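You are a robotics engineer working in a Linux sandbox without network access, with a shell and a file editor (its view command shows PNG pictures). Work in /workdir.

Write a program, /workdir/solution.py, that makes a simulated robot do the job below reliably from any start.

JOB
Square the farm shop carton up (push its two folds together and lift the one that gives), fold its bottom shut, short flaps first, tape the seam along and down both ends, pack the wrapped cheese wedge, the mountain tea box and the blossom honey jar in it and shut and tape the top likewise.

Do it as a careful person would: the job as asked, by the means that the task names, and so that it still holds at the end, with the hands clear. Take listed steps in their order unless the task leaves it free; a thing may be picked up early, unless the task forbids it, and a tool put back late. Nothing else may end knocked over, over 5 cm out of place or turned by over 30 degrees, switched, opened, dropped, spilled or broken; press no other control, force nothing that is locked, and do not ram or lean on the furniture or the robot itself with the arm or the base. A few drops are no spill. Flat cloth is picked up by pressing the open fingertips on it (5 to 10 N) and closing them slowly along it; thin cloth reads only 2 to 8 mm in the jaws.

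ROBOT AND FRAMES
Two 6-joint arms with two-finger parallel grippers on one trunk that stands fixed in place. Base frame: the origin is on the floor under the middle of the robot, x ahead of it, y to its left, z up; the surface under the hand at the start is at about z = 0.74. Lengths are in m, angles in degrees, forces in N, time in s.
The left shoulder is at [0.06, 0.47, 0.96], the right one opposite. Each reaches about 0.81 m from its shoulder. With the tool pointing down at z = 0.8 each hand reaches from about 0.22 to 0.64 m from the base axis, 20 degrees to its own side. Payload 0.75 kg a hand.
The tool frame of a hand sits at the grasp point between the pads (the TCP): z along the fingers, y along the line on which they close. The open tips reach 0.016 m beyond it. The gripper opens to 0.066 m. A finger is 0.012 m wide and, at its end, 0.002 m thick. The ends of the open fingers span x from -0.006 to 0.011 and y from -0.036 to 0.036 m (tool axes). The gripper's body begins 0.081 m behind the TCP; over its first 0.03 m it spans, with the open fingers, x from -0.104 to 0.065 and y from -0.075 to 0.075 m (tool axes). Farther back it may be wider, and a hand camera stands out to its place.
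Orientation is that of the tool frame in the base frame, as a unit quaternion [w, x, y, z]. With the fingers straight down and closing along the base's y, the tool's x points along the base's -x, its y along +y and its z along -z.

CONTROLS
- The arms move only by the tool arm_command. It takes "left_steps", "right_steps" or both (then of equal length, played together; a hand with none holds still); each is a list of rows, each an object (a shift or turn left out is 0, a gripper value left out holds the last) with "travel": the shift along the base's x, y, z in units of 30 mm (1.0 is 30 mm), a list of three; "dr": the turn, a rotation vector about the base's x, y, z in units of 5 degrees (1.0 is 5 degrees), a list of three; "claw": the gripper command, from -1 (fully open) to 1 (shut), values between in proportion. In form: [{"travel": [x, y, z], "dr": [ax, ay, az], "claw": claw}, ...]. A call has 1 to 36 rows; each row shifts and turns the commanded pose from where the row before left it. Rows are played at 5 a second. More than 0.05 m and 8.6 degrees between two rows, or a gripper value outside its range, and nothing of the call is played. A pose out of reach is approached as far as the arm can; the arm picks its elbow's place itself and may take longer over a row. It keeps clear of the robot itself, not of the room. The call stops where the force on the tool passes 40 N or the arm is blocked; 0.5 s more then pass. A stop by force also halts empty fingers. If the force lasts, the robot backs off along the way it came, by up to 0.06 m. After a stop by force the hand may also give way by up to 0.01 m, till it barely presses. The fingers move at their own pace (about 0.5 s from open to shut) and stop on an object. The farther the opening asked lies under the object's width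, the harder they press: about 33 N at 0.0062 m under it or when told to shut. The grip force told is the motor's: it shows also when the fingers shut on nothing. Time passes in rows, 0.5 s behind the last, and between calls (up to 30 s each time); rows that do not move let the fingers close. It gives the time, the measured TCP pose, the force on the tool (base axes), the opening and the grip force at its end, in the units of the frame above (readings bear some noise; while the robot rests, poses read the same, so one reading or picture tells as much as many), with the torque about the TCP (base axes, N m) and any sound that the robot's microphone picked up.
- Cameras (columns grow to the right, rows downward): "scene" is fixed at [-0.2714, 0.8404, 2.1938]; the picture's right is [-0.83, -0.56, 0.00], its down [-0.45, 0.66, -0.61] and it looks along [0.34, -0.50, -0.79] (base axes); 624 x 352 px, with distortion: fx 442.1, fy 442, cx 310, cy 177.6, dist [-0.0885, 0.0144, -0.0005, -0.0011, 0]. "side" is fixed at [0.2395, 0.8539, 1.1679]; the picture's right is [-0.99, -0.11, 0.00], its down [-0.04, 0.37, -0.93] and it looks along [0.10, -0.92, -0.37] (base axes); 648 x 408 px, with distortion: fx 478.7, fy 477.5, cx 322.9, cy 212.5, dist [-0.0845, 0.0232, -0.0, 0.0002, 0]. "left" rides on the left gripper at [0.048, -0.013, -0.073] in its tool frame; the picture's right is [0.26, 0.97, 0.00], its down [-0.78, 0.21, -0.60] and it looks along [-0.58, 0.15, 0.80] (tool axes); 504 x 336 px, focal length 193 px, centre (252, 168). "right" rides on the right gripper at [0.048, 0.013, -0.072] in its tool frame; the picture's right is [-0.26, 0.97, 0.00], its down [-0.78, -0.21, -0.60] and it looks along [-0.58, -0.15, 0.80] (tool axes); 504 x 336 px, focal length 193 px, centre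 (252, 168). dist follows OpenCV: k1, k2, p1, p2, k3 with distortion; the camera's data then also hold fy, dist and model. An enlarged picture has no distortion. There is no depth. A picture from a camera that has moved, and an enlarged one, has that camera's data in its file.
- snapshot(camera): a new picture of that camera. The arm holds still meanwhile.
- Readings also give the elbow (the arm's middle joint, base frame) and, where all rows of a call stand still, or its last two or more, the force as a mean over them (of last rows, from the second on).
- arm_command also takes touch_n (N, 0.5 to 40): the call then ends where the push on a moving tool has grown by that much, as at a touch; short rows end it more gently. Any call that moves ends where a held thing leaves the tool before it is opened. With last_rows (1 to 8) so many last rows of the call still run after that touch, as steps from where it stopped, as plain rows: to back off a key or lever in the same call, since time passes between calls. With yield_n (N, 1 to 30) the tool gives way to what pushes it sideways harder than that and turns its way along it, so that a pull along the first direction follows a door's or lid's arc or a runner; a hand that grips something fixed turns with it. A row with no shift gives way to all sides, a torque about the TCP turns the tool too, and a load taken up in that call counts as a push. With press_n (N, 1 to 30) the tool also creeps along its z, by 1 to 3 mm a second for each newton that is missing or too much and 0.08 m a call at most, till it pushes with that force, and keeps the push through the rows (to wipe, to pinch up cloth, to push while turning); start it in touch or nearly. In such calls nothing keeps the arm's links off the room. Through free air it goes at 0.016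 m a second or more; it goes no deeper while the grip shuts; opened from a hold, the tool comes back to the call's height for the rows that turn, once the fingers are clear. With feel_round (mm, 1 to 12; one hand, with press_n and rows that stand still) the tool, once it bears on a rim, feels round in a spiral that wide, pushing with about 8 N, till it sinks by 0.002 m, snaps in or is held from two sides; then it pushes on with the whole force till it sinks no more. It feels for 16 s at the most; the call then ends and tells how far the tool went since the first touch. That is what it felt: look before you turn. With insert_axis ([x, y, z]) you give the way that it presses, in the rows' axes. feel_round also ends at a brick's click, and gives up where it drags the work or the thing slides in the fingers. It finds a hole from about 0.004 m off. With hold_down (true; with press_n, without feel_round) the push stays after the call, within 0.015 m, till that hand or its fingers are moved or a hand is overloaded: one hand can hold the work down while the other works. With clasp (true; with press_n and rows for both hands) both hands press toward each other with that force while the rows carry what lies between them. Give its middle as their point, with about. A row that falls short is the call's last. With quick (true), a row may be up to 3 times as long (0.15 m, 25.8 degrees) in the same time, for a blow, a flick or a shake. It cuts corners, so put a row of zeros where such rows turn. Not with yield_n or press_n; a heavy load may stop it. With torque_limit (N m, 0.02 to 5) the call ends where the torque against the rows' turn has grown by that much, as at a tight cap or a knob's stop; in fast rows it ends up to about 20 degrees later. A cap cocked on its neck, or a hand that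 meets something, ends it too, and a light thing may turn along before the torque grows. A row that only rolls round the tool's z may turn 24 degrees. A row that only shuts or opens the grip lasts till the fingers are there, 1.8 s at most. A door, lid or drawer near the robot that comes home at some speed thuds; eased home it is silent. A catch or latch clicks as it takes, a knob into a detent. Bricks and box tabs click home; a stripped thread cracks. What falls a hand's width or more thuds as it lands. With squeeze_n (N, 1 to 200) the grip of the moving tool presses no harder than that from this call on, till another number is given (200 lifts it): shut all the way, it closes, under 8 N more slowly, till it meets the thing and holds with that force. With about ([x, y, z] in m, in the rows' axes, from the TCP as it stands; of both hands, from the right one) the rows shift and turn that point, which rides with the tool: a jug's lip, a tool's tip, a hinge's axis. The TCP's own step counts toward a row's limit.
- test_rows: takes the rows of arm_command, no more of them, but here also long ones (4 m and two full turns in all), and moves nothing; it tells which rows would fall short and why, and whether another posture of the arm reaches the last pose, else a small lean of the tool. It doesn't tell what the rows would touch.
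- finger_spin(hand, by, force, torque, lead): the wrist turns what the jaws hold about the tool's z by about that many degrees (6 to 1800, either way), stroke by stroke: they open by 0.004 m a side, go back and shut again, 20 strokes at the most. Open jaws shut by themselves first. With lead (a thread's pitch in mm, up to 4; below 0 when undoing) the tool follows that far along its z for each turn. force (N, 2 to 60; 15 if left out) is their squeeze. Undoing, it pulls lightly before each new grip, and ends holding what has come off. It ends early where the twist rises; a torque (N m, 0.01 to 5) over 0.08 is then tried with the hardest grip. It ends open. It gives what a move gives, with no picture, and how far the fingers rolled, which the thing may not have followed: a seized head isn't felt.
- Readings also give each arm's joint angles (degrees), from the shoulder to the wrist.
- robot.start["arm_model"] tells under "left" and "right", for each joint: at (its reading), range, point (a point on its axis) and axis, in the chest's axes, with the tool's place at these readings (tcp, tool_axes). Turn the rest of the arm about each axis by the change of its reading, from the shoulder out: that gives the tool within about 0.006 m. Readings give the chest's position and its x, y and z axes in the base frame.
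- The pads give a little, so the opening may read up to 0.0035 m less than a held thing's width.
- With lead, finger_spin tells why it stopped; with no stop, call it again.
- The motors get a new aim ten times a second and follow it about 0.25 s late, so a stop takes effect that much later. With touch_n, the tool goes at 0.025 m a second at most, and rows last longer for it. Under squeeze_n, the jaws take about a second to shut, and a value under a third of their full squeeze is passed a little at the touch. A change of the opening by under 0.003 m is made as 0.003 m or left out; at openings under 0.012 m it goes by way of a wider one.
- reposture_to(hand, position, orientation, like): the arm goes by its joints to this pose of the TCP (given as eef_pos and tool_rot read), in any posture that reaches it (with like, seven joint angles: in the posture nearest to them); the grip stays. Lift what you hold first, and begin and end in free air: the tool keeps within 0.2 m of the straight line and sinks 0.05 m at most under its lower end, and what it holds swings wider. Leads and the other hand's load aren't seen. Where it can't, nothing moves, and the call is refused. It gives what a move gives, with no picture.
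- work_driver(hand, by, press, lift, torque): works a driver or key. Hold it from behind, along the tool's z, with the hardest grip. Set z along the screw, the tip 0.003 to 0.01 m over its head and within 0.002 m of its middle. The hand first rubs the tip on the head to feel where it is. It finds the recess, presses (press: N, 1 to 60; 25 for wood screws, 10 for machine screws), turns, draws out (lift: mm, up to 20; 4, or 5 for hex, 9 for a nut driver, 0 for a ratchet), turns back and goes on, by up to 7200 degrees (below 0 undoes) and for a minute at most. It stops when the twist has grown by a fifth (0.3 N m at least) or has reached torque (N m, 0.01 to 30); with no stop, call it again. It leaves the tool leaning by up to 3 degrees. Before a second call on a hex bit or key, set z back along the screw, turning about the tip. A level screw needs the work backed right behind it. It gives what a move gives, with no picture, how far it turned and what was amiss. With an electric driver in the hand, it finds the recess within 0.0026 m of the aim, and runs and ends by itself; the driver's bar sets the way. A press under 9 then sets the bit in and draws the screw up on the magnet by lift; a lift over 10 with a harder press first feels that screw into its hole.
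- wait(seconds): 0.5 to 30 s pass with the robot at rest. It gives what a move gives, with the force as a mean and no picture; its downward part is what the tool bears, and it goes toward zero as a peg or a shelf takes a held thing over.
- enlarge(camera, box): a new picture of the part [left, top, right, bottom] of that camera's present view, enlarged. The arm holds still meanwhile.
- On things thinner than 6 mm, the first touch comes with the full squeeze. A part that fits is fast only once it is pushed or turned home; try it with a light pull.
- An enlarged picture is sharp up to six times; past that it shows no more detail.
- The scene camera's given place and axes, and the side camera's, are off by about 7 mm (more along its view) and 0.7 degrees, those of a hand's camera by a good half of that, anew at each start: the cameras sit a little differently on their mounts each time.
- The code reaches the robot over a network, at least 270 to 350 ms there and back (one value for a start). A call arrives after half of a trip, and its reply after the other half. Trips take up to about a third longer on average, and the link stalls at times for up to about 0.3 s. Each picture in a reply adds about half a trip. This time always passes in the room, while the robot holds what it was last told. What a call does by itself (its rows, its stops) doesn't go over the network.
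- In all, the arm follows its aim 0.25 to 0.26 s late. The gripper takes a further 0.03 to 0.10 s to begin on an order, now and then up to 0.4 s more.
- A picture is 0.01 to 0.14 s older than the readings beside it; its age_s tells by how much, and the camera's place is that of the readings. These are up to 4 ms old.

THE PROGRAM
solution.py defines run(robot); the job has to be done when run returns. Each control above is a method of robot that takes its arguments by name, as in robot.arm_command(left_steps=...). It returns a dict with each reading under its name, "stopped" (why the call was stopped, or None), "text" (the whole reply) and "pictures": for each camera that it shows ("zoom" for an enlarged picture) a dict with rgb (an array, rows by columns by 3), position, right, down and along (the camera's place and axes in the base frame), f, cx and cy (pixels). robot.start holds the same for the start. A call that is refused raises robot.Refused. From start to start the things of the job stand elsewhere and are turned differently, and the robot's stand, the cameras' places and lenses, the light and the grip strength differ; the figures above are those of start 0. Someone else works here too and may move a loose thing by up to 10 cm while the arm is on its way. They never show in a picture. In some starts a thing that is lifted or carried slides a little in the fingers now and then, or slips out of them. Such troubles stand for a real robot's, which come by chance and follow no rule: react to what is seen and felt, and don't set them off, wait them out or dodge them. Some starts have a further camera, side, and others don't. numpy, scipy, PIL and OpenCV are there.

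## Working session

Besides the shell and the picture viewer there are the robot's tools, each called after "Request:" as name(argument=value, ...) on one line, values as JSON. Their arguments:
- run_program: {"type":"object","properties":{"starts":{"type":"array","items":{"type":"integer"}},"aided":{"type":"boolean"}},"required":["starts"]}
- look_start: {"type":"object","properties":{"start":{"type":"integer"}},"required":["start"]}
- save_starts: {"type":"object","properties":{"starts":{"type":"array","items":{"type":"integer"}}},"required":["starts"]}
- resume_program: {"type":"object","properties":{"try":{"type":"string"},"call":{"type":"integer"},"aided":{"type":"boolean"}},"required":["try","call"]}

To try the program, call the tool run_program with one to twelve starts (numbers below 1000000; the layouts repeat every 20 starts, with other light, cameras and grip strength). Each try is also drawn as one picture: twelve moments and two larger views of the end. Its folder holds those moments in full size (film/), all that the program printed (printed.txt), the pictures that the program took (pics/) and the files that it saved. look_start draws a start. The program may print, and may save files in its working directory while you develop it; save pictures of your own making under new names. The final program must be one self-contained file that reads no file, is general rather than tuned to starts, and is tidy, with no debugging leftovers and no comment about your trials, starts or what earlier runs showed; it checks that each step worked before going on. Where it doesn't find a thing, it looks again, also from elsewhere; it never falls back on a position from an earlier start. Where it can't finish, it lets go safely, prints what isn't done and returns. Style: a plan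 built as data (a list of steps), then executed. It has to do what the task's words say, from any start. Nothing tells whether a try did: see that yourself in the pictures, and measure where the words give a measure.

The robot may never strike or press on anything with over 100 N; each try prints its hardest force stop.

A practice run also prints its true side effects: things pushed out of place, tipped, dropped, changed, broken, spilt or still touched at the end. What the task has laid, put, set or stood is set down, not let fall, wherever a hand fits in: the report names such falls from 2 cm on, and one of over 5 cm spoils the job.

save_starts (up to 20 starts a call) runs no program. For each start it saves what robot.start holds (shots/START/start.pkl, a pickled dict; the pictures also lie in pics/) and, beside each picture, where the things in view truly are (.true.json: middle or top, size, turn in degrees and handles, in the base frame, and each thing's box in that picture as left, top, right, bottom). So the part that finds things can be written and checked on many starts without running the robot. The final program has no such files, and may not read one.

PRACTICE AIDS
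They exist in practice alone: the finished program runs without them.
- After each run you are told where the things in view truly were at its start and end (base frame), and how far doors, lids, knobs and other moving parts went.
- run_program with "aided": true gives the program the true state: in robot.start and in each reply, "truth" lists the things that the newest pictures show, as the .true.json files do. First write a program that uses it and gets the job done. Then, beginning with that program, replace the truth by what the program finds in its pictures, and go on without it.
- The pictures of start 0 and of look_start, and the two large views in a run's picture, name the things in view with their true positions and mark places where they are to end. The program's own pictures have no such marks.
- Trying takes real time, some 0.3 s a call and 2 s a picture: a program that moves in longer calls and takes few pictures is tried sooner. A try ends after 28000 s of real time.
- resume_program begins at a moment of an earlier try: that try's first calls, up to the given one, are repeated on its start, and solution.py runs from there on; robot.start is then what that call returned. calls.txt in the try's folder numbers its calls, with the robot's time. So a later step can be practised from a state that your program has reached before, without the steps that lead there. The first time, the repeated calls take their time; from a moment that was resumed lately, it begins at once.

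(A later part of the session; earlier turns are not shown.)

View /workdir/v/a.png

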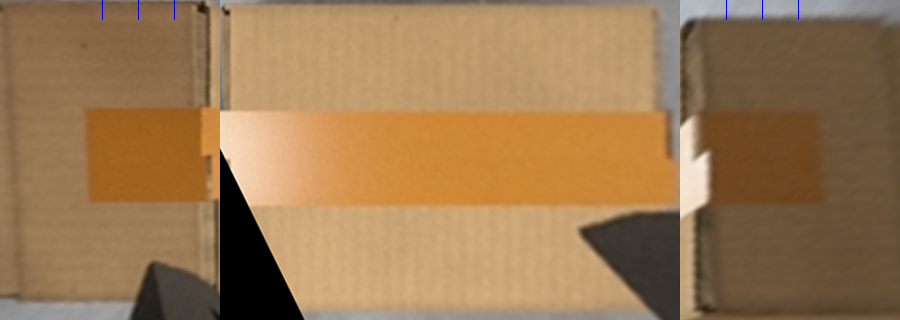

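```bash
cd /workdir; wc -l src/*.py; cat src/d5_tape.py
```

```text
   210 src/a_geom.py
   214 src/b_arms.py
   382 src/c_vision.py
   152 src/d1_find.py
   248 src/d2_goods.py
   218 src/d3_carton.py
   185 src/d4_flaps.py
   358 src/d5_tape.py
    85 src/e_plan.py
   133 src/z_dev.py
  2185 total


# ---------------------------------------------------------------------------------------------
# Steps: the tape gun
# ---------------------------------------------------------------------------------------------

DROOP = 42                      # the gun's head sinks by this much, till its tail bears on the hand
USUAL_SEAT = vec(0.003, 0, 0.005, -4, 1, 0)     # its shift in the fingers, and its turn about its own axes
FLEX = 7                        # degrees by which it gives in the fingers, per N m
NOSE = 0.196                    # from the grip to where the head rests on the table
SKID = 0.014                    # the head slides forward as the handle is laid down
HEAD_WEIGHT = 3                 # as if it hung at the roller
WALL = END + ROLLER_RADIUS      # where the roller touches an end wall
FLAP_TOP = LONG_HINGE + BOARD / 2
FACINGS = (-90, 0, 90)          # of the near wall, the top and the far wall; on these the gun has:
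TWIST = (0, -5, -10)            # a roll about its handle in the fingers
LEAN = (16, 16, 0)              # a lean onto the roller's right end
TOE_IN = (-8, 2, 6)             # a turn about their normal
LANE = (0.014, 0.016, 0.008)    # an aim to the left of the seam, since pressing and rolling send it right
SHOVE = 0.009                   # by so much as soon as it is pressed
LIFTED = 2 * ROLLER_RADIUS      # at this height it has no lean, lest it slide off its tail
WALL_RIPS = 3                   # so often the roll is heard along an end wall
SHIFTS = (-0.01, 0.01, -0.02, 0.02)                         # across the seam, where the tape won't stick
SWUNG_OUT = Pose(vec(0.37, -0.45, 1.1), rz(199) @ DOWN)     # between these the gun is swung round
SWUNG_IN = Pose(SWUNG_OUT.p, rz(90) @ DOWN)


def take_gun(job):
    """Lifts the gun's handle in a light grip while its head stays down, and then grips it hard."""
    rig, arm = job.rig, job.rig["right"]
    rig.travel({"right": PARK["right"]}, above=ALOFT)
    find(job, GUN)
    for _ in range(5):
        fitting = (grip for grip in grips(GUN, (0, -10)) if can_hold(job, "right", GUN, job.places[GUN], grip))
        job.gun_grip = next(fitting, None)
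        if job.gun_grip is None:
            raise Failed("the tape gun is out of the right hand's reach")
        if pick_up(job, "right", GUN, job.gun_grip, 10, 0.9):
            break
    else:
        raise Failed("the tape gun could not be picked up")
    if job.gun_home is None or job.gun_left is not None and norm((job.held.taken_from - job.gun_left)[:2]) > 0.02:
        job.gun_home = job.held.taken_from
    job.gun_left = None
    arm.load = (0.15, np.zeros(3))
    rig.move(*({"right": pose} for pose in gun_lift(job, job.held.taken_from)[1:]), step=0.012, rest=2, free=0)
    rig.grip("right", 0)
    arm.load = (0.25, vec(0.04, 0, 0.05))
    rig.travel({"right": SWUNG_OUT}, above=0.97, free=0)
    job.gun_seat = USUAL_SEAT


def gun_in_hand(seat):
    pose = Pose(seat[:3] + X * 0.01, ry(-DROOP)) @ grips(GUN, [0])[0].inverted
    return Pose(np.zeros(3), turn(pose.R @ seat[3:6])) @ pose


def measure_gun(job):
    """Renews the gun's seat in the hand, and the carton's place across the seam. The left camera
    sees the roll and the carton. The right one sees the handle, but from so near that it only
    tells its direction."""
    def gun(seat):
        return [(colour, (right.tool @ gun_in_hand(seat)).place(corners)) for colour, corners in HELD_GUN]

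    def carton(values):
        return job.carton @ Pose(vec(0, *values[:2]), rz(values[2]))

    left, right = (job.rig.look(side) for side in SIDES)
    left.known[:] = right.known[:] = True
    right.maps["tape"], right.weight = 0 * right.value, 0.3
    cameras = left.camera(), right.camera()
    seats = [USUAL_SEAT] + [job.gun_seat + (0, 0, 0, 0, 0, pitch) for pitch in (0, -7, 7)]
    fits = [fit_outline([left, right], gun, np.r_[seat, 0, 0, 0], (0.008, 0.0015, 0.004, 6, 4, 6, *[0.003] * 3),
                        (30, 15, 7, 3), lambda values: (cameras[0], cameras[1] + values[6:])) for seat in seats]
    fit = max(fits, key=lambda fit: fit.matched @ (1, right.weight))
    if fit.matched[1] < 15:
        raise Failed("the tape gun is not in the hand as it should be")
    job.gun_seat = fit.values[:6]
    job.rig["right"].contact = gun_in_hand(job.gun_seat).place(ROLLER)
    fit = fit_outline([left], lambda values: carton_parts(carton(values), 90, [90] * 4, 90), np.zeros(3),
                      (0.008, 0.002, 2))
    if fit.support > 0.4:
        job.carton = carton(fit.values * (1, 0, 1))


def gun_lift(job, place):
    """The hand's way up from the gun lying at a place, leaving the gun's head where it is."""
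    pose = table_frame(place) @ job.gun_grip.but(opening=None)
    return [pose + NOSE * (pose.R[:, 0] * (1 - cos(angle)) + Z * sin(angle)) for angle in np.linspace(0, DROOP + 10, 5)]


def return_gun(job):
    rig = job.rig
    rest, *lower, top = gun_lift(job, job.gun_home - rz(job.gun_home[2]) @ X * SKID)
    for pose in (SWUNG_IN, SWUNG_OUT)[norm(turn_of(rig["right"].aim.R @ rest.R.T)) < 60:]:
        rig.travel({"right": pose}, free=0)
    rig.travel({"right": top}, above=0.97, free=0)
    rig.move(*({"right": pose} for pose in lower[::-1]), step=0.015, free=0)
    rig["right"].load, rig["right"].contact = (0.0, TIP), TIP
    rig.move({"right": rest + Z * 0.0015}, step=0.008, rest=2, free=0)
    let_go(job)
    rig.move({"right": hover(rest)}, rest=1)


def check_gun(job):
    """Looks whether the gun lies where it was, and sets it right if it does not."""
    for _ in range(3):
        find(job, GUN)
        off = job.places[GUN] - job.gun_home
        if norm(off[:2]) < 0.03 and abs(wrap(off[2])) < 15:
            job.gun_left = job.places[GUN]
            return
        take_gun(job)
        return_gun(job)
    raise Failed("the tape gun is not back in its place")


def facing_at(along, height):
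    return np.sign(along) * np.interp(height, (0, ROLLER_RADIUS), (90, 0))


def gun_at(job, along, height, pitch, force=(0, 0, 0)):
    """The right hand's waypoint for the roller's middle at a place along the seam and a height over
    the flaps, the handle raised by pitch and the roller pressing with a force. Lean and toe-in keep
    the gun's tail against the hand; the lean is less where the wrist would straighten."""
    facing = facing_at(along, height)
    twist, most, toe_in, lane = (np.interp(facing, FACINGS, values) for values in (TWIST, LEAN, TOE_IN, LANE))
    most = np.interp(height, (ROLLER_RADIUS, LIFTED), (most, -3))
    in_hand = gun_in_hand(job.gun_seat * (1, 0, 1, 0, 1, 0) + (0, 0, 0, twist, 0, 0))
    ahead, _, normal = ry(facing).T
    middle, push = vec(along, lane, FLAP_TOP + height) + job.nudge + job.trim, job.carton.R @ force
    hands = []
    for lean in np.arange(min(most, 0), most + 0.5):
        roller = job.carton @ Pose(middle + normal * ROLLER_HALF * abs(sin(lean)),
                                   turn(-toe_in * normal) @ turn(lean * ahead) @ ry(pitch) @ rx(90))
        hand = roller @ (in_hand.inverted + -ROLLER)
        flex = turn(FLEX * np.cross(roller.p - hand.p, push + Z * HEAD_WEIGHT))
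        hand = Pose(hand.p, flex @ hand.R, push=push)
        joints = true_joints("right", hand, job.rig["right"].errors)
        if hands and joints is not None and joints[4] - job.rig["right"].errors[4] < 14:
            break
        hands.append(hand)
    return {"right": hands[-1]}


def roller_seen(job, hand):
    return (job.carton.inverted @ hand @ gun_in_hand(job.gun_seat)).place(ROLLER)


def trim_aim(job, station, gains):
    """Looks, and corrects the aim by how far the roller would miss a station if it were sent there."""
    measure_gun(job)
    arm, (along, height) = job.rig["right"], station[:2]
    goal = vec(along, np.interp(facing_at(along, height), FACINGS, LANE) - SHOVE, FLAP_TOP + height) + job.nudge
    miss = roller_seen(job, gun_at(job, *station)["right"] @ arm.aim.inverted @ arm.pose) - goal
    job.trim -= np.clip(miss, -0.025, 0.025) * gains


def roll(job, *stations, step=0.004):
    """Moves the gun, and returns what the tape was heard to do: "rip" as it comes off the roll,
    "snap" as it parts."""
    job.rig.heard = ""
    job.rig.move(*(gun_at(job, *station) for station in stations), step=step, swing=step * 500, rest=2, free=0)
    sounds = re.findall("rip|snap", job.rig.heard)
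    job.stuck |= "rip" in sounds and len(stations[-1]) > 3
    return sounds


def gun_lag(job):
    return job.rig["right"].lag @ job.carton.R


def pressing(station, share):
    return *station[:3], station[3] * share


def lift_roller(job, station):
    along, height, pitch, force = station
    roll(job, (along - 0.012 * np.sign(force[0]), height - 0.007 * np.sign(force[2]), pitch), step=0.008)


def set_roller(job, station, watched, onward=None):
    """Presses the roller on, and returns the sounds. Just past an edge, it feels its way onward or
    back till it neither slips off that edge nor tears the tape by leaving a gap. Where it is
    watched, it is then slid to where it should be."""
    gap = False
    for attempt in range(7):
        lift_roller(job, station)
        sounds = roll(job, pressing(station, 0), step=0.008)
        if watched and onward is not None and attempt == 0:
            trim_aim(job, pressing(station, 0), np.abs(onward))
            sounds += roll(job, pressing(station, 0))
        sounds += roll(job, station, step=0.008)
        slipped = gun_lag(job) @ station[3] > 0.015 * norm(station[3])
        gap = not slipped and ("snap" in sounds or gap and not sounds)
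        if onward is None or not slipped and not gap:
            break
        lift_roller(job, station)
        job.nudge += 0.005 * onward * (1 if slipped else -1)
    else:
        raise Failed("the roller would not stay on the carton")
    if watched:
        trim_aim(job, station, 0.8 * (station[3] == 0))
        sounds += roll(job, station)
    return sounds


def trials(job):
    """Yields the factor for the roller's force, for one try after another. Where the tape has
    stuck it tries again harder, and else it shifts the aim across the seam."""
    lane, shifts, share = job.nudge[1], list(SHIFTS), 1
    for attempt in range(10):
        job.stuck = False
        yield share
        if job.stuck and (attempt == 0 or job.nudge[1] != lane):
            lane, shifts, share = job.nudge[1], list(SHIFTS), 1.2
            continue
        shifts = [shift for shift in shifts if abs(lane + shift) < 0.035]
        if not shifts:
            break
        job.nudge[1], share = lane + shifts.pop(0), 1.15
    raise Failed("the tape would not stick")


def tape_wall(job, stations, watched, onward=None):
    """Rolls up or down an end wall till enough tape has come off the roll in one piece, and returns
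    the station where it has. If it only began too late, it begins again from farther back."""
    for share in trials(job):
        for _ in range(2):
            sounds, heard = set_roller(job, pressing(stations[0], share), watched, onward)[-1:], 0
            for at, station in enumerate(stations[1:], 1):
                news = roll(job, pressing(station, share))
                sounds, heard = sounds + news, at if news else heard
                if sounds[-WALL_RIPS:] == ["rip"] * WALL_RIPS:
                    return station
                if at - heard > 5:
                    break
            lift_roller(job, station)
            if not heard or at - heard > 4:
                break
            job.nudge[2] += 0.005 * np.sign(stations[0][1] - stations[1][1])


def tape_seam(job, stations, watched, onward=None):
    """Rolls along the seam to the last station or the seam's end, and returns where the tape was
    last heard. Where it falls silent or tears, the roller goes back there for another try."""
    heard = 0
    for share in trials(job):
        first = max(heard - 1, 0)
        set_roller(job, pressing(stations[first], share), watched, None if first else onward)
        level, patience = -np.inf, 0.048
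        for at, station in list(enumerate(stations))[first + 1:]:
            along, sounds = station[0], roll(job, pressing(station, share))
            if "snap" in sounds:
                break
            if sounds:
                heard, patience = at, 0.034
            level = max(level, gun_lag(job)[2]) if along < -0.085 else -np.inf
            silence, dropped = stations[heard][0] - along, gun_lag(job)[2] < level - 0.0035
            at_end = sounds and along + gun_lag(job)[0] < -0.086
            if (at_end or dropped or station is stations[-1]) and silence < 0.03:
                return stations[heard][0]
            if dropped or silence > patience:
                break
        lift_roller(job, station)


def cut_tape(job, last):
    """Tips the gun over its roller till the blade meets the wall and the tape is heard to snap."""
    roll(job, (-WALL, last[1] + 0.006, last[2], X * 2))
    job.nudge[2] = 0
    for height, pitch in itertools.product((-0.048, -0.038), (45, 51, 57, 63)):
        if roll(job, (-WALL, height, pitch, X * (3 if pitch < 50 else 4)))[-1:] == ["snap"]:
            return
    raise Failed("the tape was not cut")


def tape_far_end(job):
    """The handle stands steeply here, to clear the left hand."""
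    rig, job.nudge, job.trim = job.rig, np.zeros(3), np.zeros(3)
    rig.travel({"right": SWUNG_IN}, free=0)
    rig.travel(gun_at(job, WALL + 0.015, LIFTED, 72), free=0)
    measure_gun(job)
    rig.move(gun_at(job, WALL + 0.015, -0.046, 76), step=0.012, rest=2)
    tape_wall(job, [(WALL, height, 76, X * -9) for height in np.arange(-0.046, -0.003, 0.006)], watched=True)
    measure_gun(job)
    job.carton += job.carton.R @ X * (roller_seen(job, rig["right"].pose)[0] - WALL)
    job.nudge[2] = job.trim[2] = 0
    roll(job, (WALL + 0.003, -0.012, 76))
    trim_aim(job, (WALL + 0.003, -0.012, 76), X)
    roll(job, (WALL + 0.004, 0.004, 75), (END + 0.002, 0.02, 73))
    seam = [(along, ROLLER_RADIUS, 72, Z * -10) for along in np.arange(0.102, 0.015, -0.007)]
    job.taped_to = tape_seam(job, seam, watched=True, onward=-X) + job.nudge[0] + job.trim[0]


def tape_near_end(job):
    """The left hand makes way while the tape holds the flaps, and then steadies the carton from
    behind the gun."""
    rig = job.rig
    pitches = (15, 15) if job.carton.p[2] > UPRIGHT else (24, 39)       # to clear the platform

    def seam(first, last, spacing):
        return [(along, ROLLER_RADIUS, np.interp(along, (-0.11, 0.04), (35, 46)), Z * -10)
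                for along in np.arange(first, last, -spacing)]

    left = rig["left"].aim.but(push=np.zeros(3))
    rig.move({"left": left.back(0.025)}, {"left": left + job.carton.R @ vec(-0.01, 0.15, 0.05)}, step=0.015, free=0)
    job.nudge[0] = job.trim[0] = 0
    roll(job, *((job.taped_to, LIFTED, pitch) for pitch in range(72, 45, -5)), step=0.008)
    job.taped_to = tape_seam(job, seam(job.taped_to + 0.008, -0.075, 0.007), watched=False)
    hold = job.carton @ tips_at((0.01, 0.02, FLAP_TOP), leaning(-106, 45, 188), TIP - Y * WIDE / 2, opening=WIDE)
    rig.travel({"left": hold + job.carton.R @ vec(0, 0.12, 0.07)}, free=0)
    rig.move({"left": hold + job.carton.R @ vec(0, 0.02, 0.04)}, {"left": hold + Z * 0.01}, rest=2)
    rig.move({"left": hold.but(push=Z * -14)}, step=0.003, rest=2, free=0)
    last = tape_seam(job, seam(job.taped_to, -0.16, 0.004), watched=False)
    roll(job, (last, LIFTED, 35), (-WALL - 0.02, LIFTED, 35), step=0.014)
    rig.move({"left": hold.but(push=job.carton.R @ vec(-3, 0, -14))}, rest=1, free=0)
    wall = [(-WALL, height, np.interp(height, (-0.06, -0.02), pitches[::-1]), X * 7)
            for height in np.arange(-0.016, -0.072, -0.006)]
    cut_tape(job, tape_wall(job, wall, watched=False, onward=-Z))
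    rig.move(gun_at(job, -WALL - 0.025, -0.03, 50), gun_at(job, -WALL - 0.03, 0.04, 50), step=0.01, free=0)
    rig.move({"left": hold.back(0.07)}, step=0.015, free=0)
    rig.travel({"left": PARK["left"]}, above=ALOFT)


def bare_spots(job, side, spots, normal):
    """How many of some spots on a face of the carton are seen to have no tape on them, looking
    just like the card on either side."""
    rig, middle = job.rig, job.carton.place(spots.mean(0))
    clear = job.carton.p[2] + FLAP_TOP + 0.04

    def facing(pose):
        sight = pose.place(rig[side].camera.p) - middle
        return sight @ job.carton.R @ normal / norm(sight)

    poses = viewpoints(rig[side], middle, (0.22, 0.28), clear, (25, 35, 45), 0.1, 0.61)
    best = max(map(facing, poses), default=0)
    if best < 0.2:
        return 0
    rig.travel({side: nearest(side, [pose for pose in poses if facing(pose) > best - 0.08])}, above=clear)
    view = rig.look(side)
    rig.travel({side: PARK[side]}, above=clear)
    pixels = view.project(job.carton.place(spots + vec(0.011, -0.011, 0.045, -0.045)[:, None, None] * Y))
    tones = np.array([sample(view.saturation, pixels), np.log(sample(view.value, pixels) + 1)])
    in_sight = sample(view.past_fingers.astype(float), pixels).min(0) > 0.9
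    return int((in_sight & (np.linalg.norm(tones[:, :2] - tones[:, 2:], axis=0).min(0) < 0.07)).sum())


def check_tape(job):
    measure_carton(job, (90, 90, 90, 90))
    job.rig.travel(PARK, above=ALOFT)
    down = FLAP_TOP - vec(0.015, 0.032, 0.05)
    faces = [("seam", "left", block(np.linspace(-0.1, 0.1, 12), [0], [FLAP_TOP]), Z),
             ("near end", "left", block([-END], [0], down), -X),
             ("far end", "right", block([END], [0], down), X)]
    for name, side, spots, normal in faces:
        if bare_spots(job, side, spots, normal):
            raise Failed(f"the tape has a gap at the {name}")
```

```bash
cd /workdir; cat src/e_plan.py; cat x/w.py; cat tq.sh; cat st.sh
```

```text
# ---------------------------------------------------------------------------------------------
# The plan
# ---------------------------------------------------------------------------------------------

@dataclass
class Step:
    name: str
    action: callable
    back: int = 0               # after a failure, the work is taken up so many steps earlier


def shutting(end, fold_long_flaps):
    return [Step("have the carton at the work place", place_carton),
            Step(f"fold the {end}'s long flaps", fold_long_flaps, back=1),
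            Step("take the tape gun", take_gun, back=2),
            Step(f"tape the {end}'s far end", tape_far_end, back=3),
            Step(f"tape the {end}'s seam and near end", tape_near_end, back=4),
            Step("put the tape gun back", return_gun, back=-1),
            Step("check the tape gun's place", check_gun),
            Step(f"check the {end}'s tape", check_tape, back=7)]


PLAN = [
    Step("find the flat carton and calibrate the arms", calibrate_arms),
    Step("set the goods aside", make_room),
    Step("slide the flat carton between the arms", centre_carton),
    Step("square the carton up", square_carton, back=1),
    Step("stand it bottom up", stand_bottom_up),
    Step("fold the bottom's short flaps", fold_bottom_short_flaps),
    Step("turn the seam toward the robot", turn_to_work_place),
    *shutting("bottom", fold_both_long_flaps),
    Step("turn the carton upright", turn_upright),
    Step("spread the top's long flaps", spread_long_flaps),
    Step("pack the cheese wedge", partial(pack, thing=CHEESE, along=0.062, roll=20)),
    Step("pack the tea box", partial(pack, thing=TEA, along=-0.062, roll=-20)),
    Step("pack the honey jar", partial(pack, thing=JAR, along=0, roll=0)),
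    Step("fold the top's short flaps", fold_top_short_flaps),
    *shutting("top", fold_top_long_flaps)]
TRIES = 3                       # of any one step


def make_safe(job):
    """Lifts the hands clear, and puts back what one of them still holds."""
    rig, held = job.rig, job.held
    if held and rig[held.side].opening < held.thing.grip_width / 2:
        let_go(job)
    for side, arm in rig.arms.items():
        if not (job.held and held.side == side):
            rig.grip(side, max(arm.opening, 0.02))
    drawn = {side: arm.aim.but(opening=None, push=np.zeros(3)).back(0.03) for side, arm in rig.arms.items()}
    rig.move(drawn, {side: raised(side, pose + Z * 0.08, 0.96) for side, pose in drawn.items()}, step=0.012, free=0)
    if job.held:
        rig.travel({side: PARK[side] for side in SIDES if side != held.side}, above=ALOFT)
        if held.thing is GUN:
            return_gun(job)
        else:
            set_down(job, held.taken_from)
    rig.travel(PARK, above=ALOFT)


def run(robot):
    job, number, failures = Job(robot), 0, [0] * len(PLAN)
    while number < len(PLAN):
        step = PLAN[number]
        try:
            step.action(job)
            number += 1
            continue
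        except Failed as failure:
            print(f"Could not {step.name}: {failure}.")
        failures[number] += 1
        for _ in range(TRIES):
            try:
                make_safe(job)
                look_again(job)
                break
            except Failed as failure:
                print(f"Could not clear the hands and look again: {failure}.")
        if job.held or failures[number] == TRIES:
            print("Not done: " + "; ".join(step.name for step in PLAN[number:]) + ".")
            return
        number -= step.back
    print("The carton is packed and taped.")
def true_gun(job):
    SPY.snapshot(camera='scene'); T = SPY.fresh; t = T.get('red tape gun'); k = true_carton(T, True)
    if t is None or k is None: return None, None
    c = np.array(t['centre']); h = np.array(t['handles'][0])
    R0 = (job.rig['right'].pose @ gun_in_hand(job.gun_seat)).R; a = R0 @ vec(.0934, .017, 0); R = Rotation.align_vectors([c - h], [a])[0].as_matrix() @ R0
    u = (c - h) / norm(c - h); R = min((turn(u * k) @ R for k in np.arange(-25, 26, .5)), key=lambda Q: abs(np.degrees(np.arccos(Q[2, 2])) - t['tilt']) + .1 * norm(turn_of(Q @ R.T)))
    return Pose(c - R @ vec(-.0367, -.0098, .029), R), Pose(k[0], rz(wrap(heading(k[1][:, 0]), 180)))
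I = lambda v: ' '.join('%.0f' % x for x in v)
def rel(G): return '%s p%.0f ax %s' % (I(G.place(ROLLER) * 1000 - (0, 0, 52.5)), heading([G.R[0, 0], -G.R[2, 0]]), I(G.R[[0, 2], 2] * 57))
def where(job):
    G, F = true_gun(job)
    if G is None: return '?'
    job_true[:] = G, F
    return '@%s C %s' % (rel(F.inverted @ G), I([*((F.p - job.carton.p) @ F.R * 1000)[:2], wrap(heading(F.R[:, 0]) - heading(job.carton.R[:, 0]))]))
job_true = []
def _seen(r, job):
    n = SPY.n; g = max(FITS[-5:-1], key=lambda f: f.matched @ (1, .3)); c = FITS[-1]; w = where(job) if globals().get('WHERE', 1) else ''
    say('  see c%d' % n, I(g.values[:6] * ([1000] * 3 + [1] * 3)), '%d/%d %d' % (g.matched[0], g.in_sight[0], g.matched[1]), 'c%.1f' % c.support, '|', rel(job.carton.inverted @ job.rig['right'].pose @ gun_in_hand(job.gun_seat)), '|', w)
    if job_true:
        with open('gun.pkl', 'ab') as f: pickle.dump(dict(n=n - 1, gun=(job_true[0].p, job_true[0].R), true_carton=(job_true[1].p, job_true[1].R), carton=(job.carton.p, job.carton.R), seat=g.values[:6], push=job.rig['right'].aim.push), f)
_wrap('measure_gun', _seen)
NROLL = [0]
def roll(job, *w, step=.004):
    global VERBOSE
    job.rig.heard = ""; VERBOSE = False
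    job.rig.move(*(gun_at(job, *x) for x in w), step=step, swing=step * 500, rest=2, free=0); VERBOSE = True; h = re.findall('rip|snap', job.rig.heard); v = np.hstack(w[-1]); a = job.rig['right']
    job.stuck |= 'rip' in h and len(w[-1]) > 3
    NROLL[0] = 0 if h or len(w) > 1 else NROLL[0] + 1
    if len(v) > 3 or h:
        short = not h and not (step == .008 and norm(v[3:])) and (NROLL[0] % 4 or globals().get('WHERE', 1) < 2)
        if short: say('.', end='')
        else: say('c%d' % SPY.n, '%.0f %.0f %.0f f%.0f' % ((v[0] + job.nudge[0]) * 1000, job.nudge[1] * 1000, (v[1] + job.nudge[2]) * 1000, norm(v[3:])), 't', I(job.trim * 1000), 'e', I(gun_lag(job) * 1000), 'M%.1f' % SPY.last['right_moment'][1], where(job) if globals().get('WHERE', 1) else '', ''.join(x[0].upper() for x in h))
    return h
#!/bin/bash
# tq.sh RUN_start : taping lines only
W=${W:-125} ./tp.sh $1 ${2:-10} ${3:-28} | grep "^== 1[01]\|^== 2[45]\|see c\|@\|FAIL\|bare\|TEXT" | sed 's/ t \(-\?[0-9]*\) \(-\?[0-9]*\) \(-\?[0-9]*\) e/ t\1,\2,\3 e/'
#!/bin/bash
for d in runs/$1_*; do echo "$(basename $d): $(grep '^==' $d/log.txt | tail -1)"; grep -h "FAILED\|Error\|TEXT [^N]\|thud" $d/log.txt | cut -c1-${W:-190}; done
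```

```bash
cd /workdir; cat src/b_arms.py; cat src/z_dev.py | cut -c1-220
```

```text
# ---------------------------------------------------------------------------------------------
# Moving the arms
# ---------------------------------------------------------------------------------------------

JOINT_PLAY = vec(0.16, 0.56, 0.48, 0.19, 0.24, 0.18)    # degrees by which a joint trails its order
JOINT_SAG = vec(0, 0.09, 0.07, 0.5, 0.4, 1.0)           # degrees per N m of the arm's own weight
JOINT_GIVE = vec(0.45, 0.2, 0.2, 0.6, 0.55, 0.8)        # degrees per N m of a load or a push
ROWS_PER_CALL = 36

# An arm's errors: its joints' offsets, its base's tilt and shift, its camera's turn and shift.
OFFSETS, BASE_TILT, BASE_SHIFT = slice(0, 6), slice(6, 8), slice(8, 11)
CAMERA_TURN, CAMERA_SHIFT = slice(11, 14), slice(14, 17)
ERROR_SPREAD = np.r_[2, 0.5, 0.5, 3, 3, 3, [0.25] * 2, [0.003] * 3, [0.35] * 3, [0.003] * 3]


def true_pose(side, joints, errors):
    tool, tilt = forward(side, joints + errors[OFFSETS]), turn([*errors[BASE_TILT], 0])
    return Pose(SHOULDER[side] + errors[BASE_SHIFT] + tilt @ (tool.p - SHOULDER[side]), tilt @ tool.R)


def true_joints(side, pose, errors):
    back = turn([*errors[BASE_TILT], 0]).T
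    return inverse(side, Pose(SHOULDER[side] + back @ (pose.p - SHOULDER[side] - errors[BASE_SHIFT]),
                              back @ pose.R))


def joint_torques(side, q, forces):
    """The torque on each joint from (point, force, number of joints that carry it) entries."""
    _, points, axes = chain(side, q)
    torques = np.zeros(6)
    for point, force, carried_by in forces:
        torques[:carried_by] += (axes * np.cross(point - points, force)).sum(1)[:carried_by]
    return torques


def own_weight(side, q):
    pose, (shoulder, _, elbow, wrist, _, _), _ = chain(side, q)
    masses = [(0.3 * shoulder + 0.7 * elbow, 0.8, 2), (0.65 * elbow + 0.35 * wrist, 0.32, 3),
              (0.2 * elbow + 0.8 * wrist, 0.41, 4), (pose.place([0, 0, -0.16]), 0.12, 5),
              (pose.place([-0.02, 0, -0.09]), 0.6, 6)]
    return joint_torques(side, q, [(at, -9.81 * mass * Z, n) for at, mass, n in masses])


class Arm:
    """One arm: turns true poses into orders, allowing for its joints' offsets, play and give."""

    def __init__(self, side, start):
        self.side = side
        self.errors = np.zeros_like(ERROR_SPREAD)
        self.load = (0.0, TIP)          # mass in the hand, and where it acts
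        self.contact = TIP              # where pushes act
        self.take_reading(start)
        self.restart()
        self.order = forward(side, self.joints - JOINT_SAG * own_weight(side, self.joints))
        self.camera = mounting(self, start["pictures"][side])

    def take_reading(self, reply):
        side = self.side
        w, x, y, z = reply[side + "_tool_rot"]
        self.read = Pose(vec(*reply[side + "_eef_pos"]), Rotation.from_quat([x, y, z, w]).as_matrix())
        self.joints = np.delete(vec(*reply[side + "_joint angles"]), 2) * JOINT_SIGN[side]
        self.opening = reply[side + "_grip_width"]

    def restart(self):
        """After a stop the robot takes the pose that it has reached as its order."""
        self.order, self.aim = self.read, self.pose
        self.drag, self.trim = np.zeros(6), np.zeros(6)

    @property
    def pose(self):
        return true_pose(self.side, self.joints, self.errors)

    @property
    def lag(self):
        """How far the tool is from where it was sent."""
        return self.pose.p - self.aim.p

    def correct(self, share):
        error = np.r_[self.lag, turn_of(self.pose.R @ self.aim.R.T)]
        if norm(error[:3]) < 0.04:
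            self.trim -= share * error

    def row_to(self, target):
        """The row that takes the tool to a nearby true pose."""
        side = self.side
        before, q = true_joints(side, self.aim, self.errors), true_joints(side, target, self.errors)
        if q is None:
            raise Failed(f"a pose is out of the {side} arm's reach")
        if before is not None:
            self.drag = np.clip(self.drag + wrap(q - before) / 0.3, -1, 1)
        mass, middle = self.load
        effort = joint_torques(side, q, [(target.place(self.contact), target.push, 6),
                                         (target.place(middle), 9.81 * mass * Z, 6)])
        wanted = forward(side, q - self.errors[OFFSETS] + JOINT_PLAY * self.drag
                         - JOINT_SAG * own_weight(side, q) + JOINT_GIVE * effort)
        shift = wanted.p + self.trim[:3] - self.order.p
        spin = turn_of(turn(self.trim[3:]) @ wanted.R @ self.order.R.T)
        shift *= min(1, 0.049 / (norm(shift) + 1e-9))
        spin *= min(1, 8.5 / (norm(spin) + 1e-9))
        self.order, self.aim = Pose(self.order.p + shift, turn(spin) @ self.order.R), target
        row = {"travel": (shift / 0.03).tolist(), "dr": (spin / 5).tolist()}
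        if target.opening is not None:
            row["claw"] = claw(target.opening)
        return row


def mounting(arm, picture):
    """The pose of a hand's camera in its tool frame."""
    tool = forward(arm.side, arm.joints)
    axes = Rotation.from_matrix(np.array([picture[key] for key in ("right", "down", "along")]).T)
    return Pose(tool.R.T @ (picture["position"] - tool.p), tool.R.T @ axes.as_matrix())


def claw(opening):
    return float(np.clip(1 - 2 * opening / WIDE, -1, 1))


def between(a, b, share):
    return Pose(a.p + (b.p - a.p) * share, turn(turn_of(b.R @ a.R.T) * share) @ a.R, b.opening,
                a.push + (b.push - a.push) * share)


class Rig:
    """Both arms and the robot's controls."""

    def __init__(self, robot):
        self.robot = robot
        self.arms = {side: Arm(side, robot.start) for side in SIDES}
        self.heard = ""

    def __getitem__(self, side):
        return self.arms[side]

    def send(self, control, **arguments):
        """Calls a control; returns whether it ran to its end."""
        try:
            reply = getattr(self.robot, control)(**arguments)
        except self.robot.Refused as refusal:
            raise Failed(f"the robot refused a call: {refusal}")
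        for arm in self.arms.values():
            arm.take_reading(reply)
        self.heard += reply["text"].partition("heard")[2].partition("\n")[0]
        return not reply["stopped"] and "out of reach" not in reply["text"]

    def move(self, *ways, step=0.03, swing=7, rest=0, free=0.5, must=True):
        """Moves in straight lines through waypoints, each a dict of poses by side.

        step and swing limit each row, and rest adds rows that stand still. free is the share of
        the remaining error that later moves make up for: 0 where a hand touches something.
        Returns whether the move ran to its end; with must, a stop is a failure.
        """
        last = {side: self[side].aim for way in ways for side in way}
        rows = []
        for way in ways:
            count = max(1, *(int(np.ceil(max(norm(pose.p - last[side].p) / step,
                                             norm(turn_of(pose.R @ last[side].R.T)) / swing) - 1e-6))
                             for side, pose in way.items()))
            rows += [{side: between(last[side], way.get(side, last[side]), k / count) for side in last}
                     for k in range(1, count + 1)]
            last.update(way)
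        if any(true_joints(side, pose, self[side].errors) is None for row in rows for side, pose in row.items()):
            raise Failed("a move leads out of the arms' reach")
        rows += [last] * rest
        for first in range(0, len(rows), ROWS_PER_CALL):
            steps = {side + "_steps": [self[side].row_to(row[side])
                                       for row in rows[first:first + ROWS_PER_CALL]] for side in last}
            if not self.send("arm_command", **steps):
                for side in last:
                    self[side].restart()
                if must:
                    raise Failed("an arm was stopped on its way")
                return False
        for side in last:
            self[side].correct(free)
        return True

    def travel(self, targets, above=0.0, free=0.5):
        """Swings by the joints to far poses, with the hands no lower than at either end of the way.

        Each hand first rises to the height `above`, and comes down from there at the end.
        """
        starts = {side: self[side].aim for side in targets}
        high = [{side: raised(side, pose, above) for side, pose in end.items()} for end in (starts, targets)]
        ends = {side: [inverse(side, end[side]) for end in high] for side in targets}
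        if any(q is None for pair in ends.values() for q in pair):
            raise Failed("a pose is out of the arms' reach")
        count = int(max(np.abs(b - a).max() for a, b in ends.values()) / 5) + 1
        ways = [{side: pose.but(opening=None, push=np.zeros(3)) for side, pose in high[0].items()}]
        for k in range(1, count + 1):
            ways.append({})
            for side, (a, b) in ends.items():
                pose = forward(side, a + (b - a) * k / count)
                floor = min(lowest(end[side]) for end in high)
                ways[-1][side] = raised(side, pose.but(opening=targets[side].opening), floor)
        ways += [{side: between(high[1][side], pose, k / 10) for side, pose in targets.items()}
                 for k in range(1, 10) if any(high[1][side].p[2] > pose.p[2] + 0.1 for side, pose in targets.items())]
        self.move(*ways, targets, step=0.03, swing=8, rest=2, free=free)

    def grip(self, side, opening, squeeze=200):
        """Sets the opening, waits for the fingers and returns the opening that they reached."""
        rows = [{"claw": claw(opening)}] + [{}] * (2 if opening else 6)
        for _ in range(3):
            if self.send("arm_command", **{side + "_steps": rows}, squeeze_n=squeeze):
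                break
            self[side].restart()
        return self[side].opening

    def wait(self, seconds):
        self.send("wait", seconds=seconds)

    def look(self, side):
        return View(self[side], self.robot.snapshot(camera=side)["pictures"][side])


# ======== development hook ========
import pickle, time, traceback
np.set_printoptions(precision=3, suppress=True, linewidth=200)
LOG = open('log.txt', 'w')
def say(*a, **k): print(*a, file=LOG, flush=True, **k)
class Spy:
    def __init__(s, rb, n):
        s.rb = rb; s.n = n; s.start = rb.start; s.Refused = rb.Refused; s.truth = {}; s.fresh = {}; s.last = rb.start; s.note(rb.start)
    def note(s, r):
        s.fresh = {t['name'].replace('farm shop carton ', ''): t for t in r.get('truth') or []}; s.truth.update(s.fresh)
    def __getattr__(s, k):
        def f(**kw):
            r = getattr(s.rb, k)(**kw); s.n += 1; s.last = r
            if k in ('snapshot', 'enlarge'): s.note(r)
            t = {a: b for a, b in r.items() if not a.startswith(('left_', 'right_', 'chest', 'pictures', 'text', 'truth', 'clock', 'stopped')) and 'joints allow' not in a}
            if 'heard' in r.get('text', '') and 'heard' not in t: t['heard*'] = r['text'].partition('heard')[2][:60]
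            if r.get('stopped') or (t and k not in ('snapshot', 'enlarge')): say('   c%d TEXT' % s.n, r.get('stopped'), str(t)[:260])
            return r
        return f
SPY = None; VIEWS = []; TAG = ['']; VERBOSE = globals().get('VERBOSE', True)
_move = Rig.move
def _logged_move(self, *ways, **k):
    try: return _move(self, *ways, **k)
    finally:
        if VERBOSE:
            for side in {s for w in ways for s in w}:
                a = self[side]; say(' c%d' % SPY.n, side[0], a.pose.p, 'e', (a.lag * 1000).round(1), turn_of(a.pose.R @ a.aim.R.T).round(1), 'F', np.round(SPY.last.get(side + '_wrist_force', 0)).astype(int), *(('M', np.r
Rig.move = _logged_move
_look = Rig.look
def _logged_look(self, side):
    v = _look(self, side); pic = SPY.last['pictures'][side]; a = self[side]
    rec = dict(n=SPY.n, tag=TAG[0], side=side, pic={k: x for k, x in pic.items() if k != 'rgb'}, png=cv2.imencode('.png', pic['rgb'])[1].tobytes(), truth=SPY.fresh, camera=(a.camera.p, a.camera.R), errors=a.errors.copy()
    with open('views.pkl', 'ab') as f: pickle.dump(rec, f)
    return v
Rig.look = _logged_look
import copy
THINGS = {t.name: t for t in (CHEESE, TEA, JAR, GUN, FLAT_CARTON)}
def freeze(o):
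    if isinstance(o, Thing): return ('@T', o.name)
    if isinstance(o, Pose): return ('@P', o.p.tolist(), o.R.tolist(), o.opening, np.asarray(o.push).tolist())
    if isinstance(o, np.ndarray): return ('@A', o.tolist())
    if isinstance(o, np.generic): return o.item()
    if isinstance(o, (Job, Rig, Arm, Held)): return ('@O', type(o).__name__, freeze({k: v for k, v in o.__dict__.items() if k != 'robot'}))
    if isinstance(o, dict): return {freeze(k): freeze(v) for k, v in o.items()}
    if isinstance(o, (list, tuple)): return type(o)(freeze(v) for v in o)
    return o
def thaw(o):
    if isinstance(o, tuple) and o and isinstance(o[0], str) and o[0][:1] == '@':
        if o[0] == '@T': return THINGS[o[1]]
        if o[0] == '@P': return Pose(np.array(o[1]), np.array(o[2]), o[3], np.array(o[4]))
        if o[0] == '@A': return np.array(o[1])
        x = object.__new__(globals()[o[1]]); x.__dict__.update(thaw(o[2])); return x
    if isinstance(o, dict): return {thaw(k): thaw(v) for k, v in o.items()}
    if isinstance(o, (list, tuple)): return type(o)(thaw(v) for v in o)
    return o
def true_carton(T, raw=False):
    if not any(k.endswith('wall') and 'now' in t for k, t in T.items()): return None
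    th = [180 - t['now'] if k == 'back wall' else t['now'] for k, t in T.items() if k.endswith('wall') and 'now' in t][0]
    e = vec(-cos(th), sin(th), 0); m = vec(sin(th), cos(th), 0)
    W = {'front': -.075 * e - .0015 * Y, 'back': .075 * e + .0015 * Y, 'left': .11 * X + .0015 * m, 'right': -.11 * X - .0015 * m}; P = []; Q = []
    for k, t in T.items():
        w = k.split()
        if w[0] not in W: continue
        if w[1] == 'wall': P.append(W[w[0]]); Q.append(t['centre'])
        else: P.append(W[w[0]] + Z * (.051 if w[0] in ('front', 'back') else .047) * (1 if w[1] == 'top' else -1)); Q.append(t['pivot'])
    if len(P) < 3: return None
    P = np.array(P); Q = np.array(Q); R = Rotation.align_vectors(Q - Q.mean(0), P - P.mean(0))[0].as_matrix(); c = Q.mean(0) - R @ P.mean(0)
    if raw: return c, R
    return '%s hd %.1f Zz %.2f th %.0f ' % (c, wrap(heading(R[:, 0]), 180), R[2, 2], th) + ' '.join('%s=%.0f' % (''.join(w[0] for w in n.split()), t['now']) for n, t in sorted(T.items()) if n.endswith('flap') and abs(t['
def _wrap(name, after):
    f = globals()[name]
    def g(*a, **k):
        r = f(*a, **k); after(r, *a, **k); return r
    globals()[name] = g
def _watched(r, *a, **k):
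    T = {}
    for v in r: T.update(v.truth)
    say('   TRUE c%d' % SPY.n, true_carton(T))
def _searched(r, views, thing, *a):
    t = [v for k, v in views[0].truth.items() if k.endswith(thing.name)]
    say('   search c%d' % SPY.n, thing.name, r, 'true', t and (t[0]['centre'], t[0]['yaw'], t[0].get('tilt')))
def _held(r, job):
    h = job.held; g = h.pose; a = job.rig[h.side]; fit = max(FITS[-2 if h.thing is GUN else -3:], key=lambda f: f.matched.sum()); t = [v for k, v in SPY.fresh.items() if k.endswith(h.thing.name)]; G = a.pose @ g
    mid = vec(-.0367, -.0098, .029) if h.thing is GUN else Z * h.thing.room[2] / 2
    say('   HELD c%d' % SPY.n, h.thing.name, (fit.values * (1, 1000, 1000, 1000)[-len(fit.values):]).round(), 'sup %.2f' % fit.support, 'err mm', t and ((G.place(mid) - t[0]['centre']) * 1000).round())
FITS = []
_wrap('watch', _watched); _wrap('search', _searched); _wrap('measure_held', _held)
_wrap('is_packed', lambda r, job, t: say('   packed', t.name, r, job.colour_inside[t]))
_wrap('bare_spots', lambda r, job, side, spots, n: say('   bare', n, r))
_wrap('fit_outline', lambda r, *a, **k: FITS.append(r))
_wrap('fit_carton', lambda r, *a: say('   carton', r, 'support', [round(float(f.support), 2) for f in FITS if f.values is r]))
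_wrap('calibrate', lambda r, rig, *a: say('   cal', r.values[:3], 'support %.2f' % r.support, (r.matched / (r.in_sight + 10)).round(1), '\n    ', rig['left'].errors[:6].round(1), rig['right'].errors[:6].round(1)))
_wrap('roll', lambda r, job, *w, **k: say('   roll', [np.round(np.hstack(x), 3).tolist() for x in w[-1:]], job.rig.heard))
_look2 = Rig.look
def _look3(self, side):
    v = _look2(self, side); v.truth = SPY.fresh; return v
Rig.look = _look3
class Stop(BaseException): pass
_run = run; _Job = Job; _print = print
def run(robot):
    global SPY
    first, last = 0, globals().get('LAST', 99); hist = {}
    if 'RESUME' in globals():
        first, n, state = RESUME; SPY = Spy(robot, n); job = thaw(state); job.rig.robot = SPY; job.__dict__.setdefault('trim', np.zeros(3)); job.__dict__.setdefault('gun_seat', np.zeros(6))
    else: SPY = Spy(robot, 0); job = Job(SPY)
    skip = [first]
    def logged(k, step, action):
        def f(job):
            if k < skip[0]: return
            skip[0] = 0
            if k not in hist: hist[k] = (SPY.n, freeze(job)); pickle.dump(hist, open('state.pkl', 'wb'))
            if k > last: raise Stop
            say('== %d %s (call %d)' % (k, step.name, SPY.n)); TAG[0] = k
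            try: action(job)
            except Failed as e:
                say('   FAILED c%d' % SPY.n, e, [f.name + ':%d' % f.lineno for f in traceback.extract_tb(e.__traceback__)][1:4])
                if globals().get('HALT'): raise Stop
                raise
        return f
    for k, step in enumerate(PLAN): step.action = logged(k, step, step.action)
    try:
        _Job.__init__ = lambda self, r: self.__dict__.update(job.__dict__)
        _run(SPY)
    except Stop: pass
    except Exception as e: say(traceback.format_exc()); print('CRASH', repr(e))
    print('calls', SPY.n)
CAMS = {}
def zoom(point, half, tag, cam='scene'):
    if cam not in CAMS: CAMS[cam] = SPY.snapshot(camera=cam)['pictures'][cam]
    p = CAMS[cam]; d = np.asarray(point) - p['position']; z = d @ p['along']; u = p['cx'] + p['f'] * (d @ p['right']) / z; v = p['cy'] + p['f'] * (d @ p['down']) / z; r = p['f'] * half / z
    h, w = p['rgb'].shape[:2]
    im = SPY.enlarge(camera=cam, box=[int(max(u - r * 1.3, 0)), int(max(v - r, 0)), int(min(u + r * 1.3, w)), int(min(v + r, h))])['pictures']['zoom']['rgb']
    cv2.imwrite('z%03d_%s.png' % (SPY.n, tag), im[:, :, ::-1])
```

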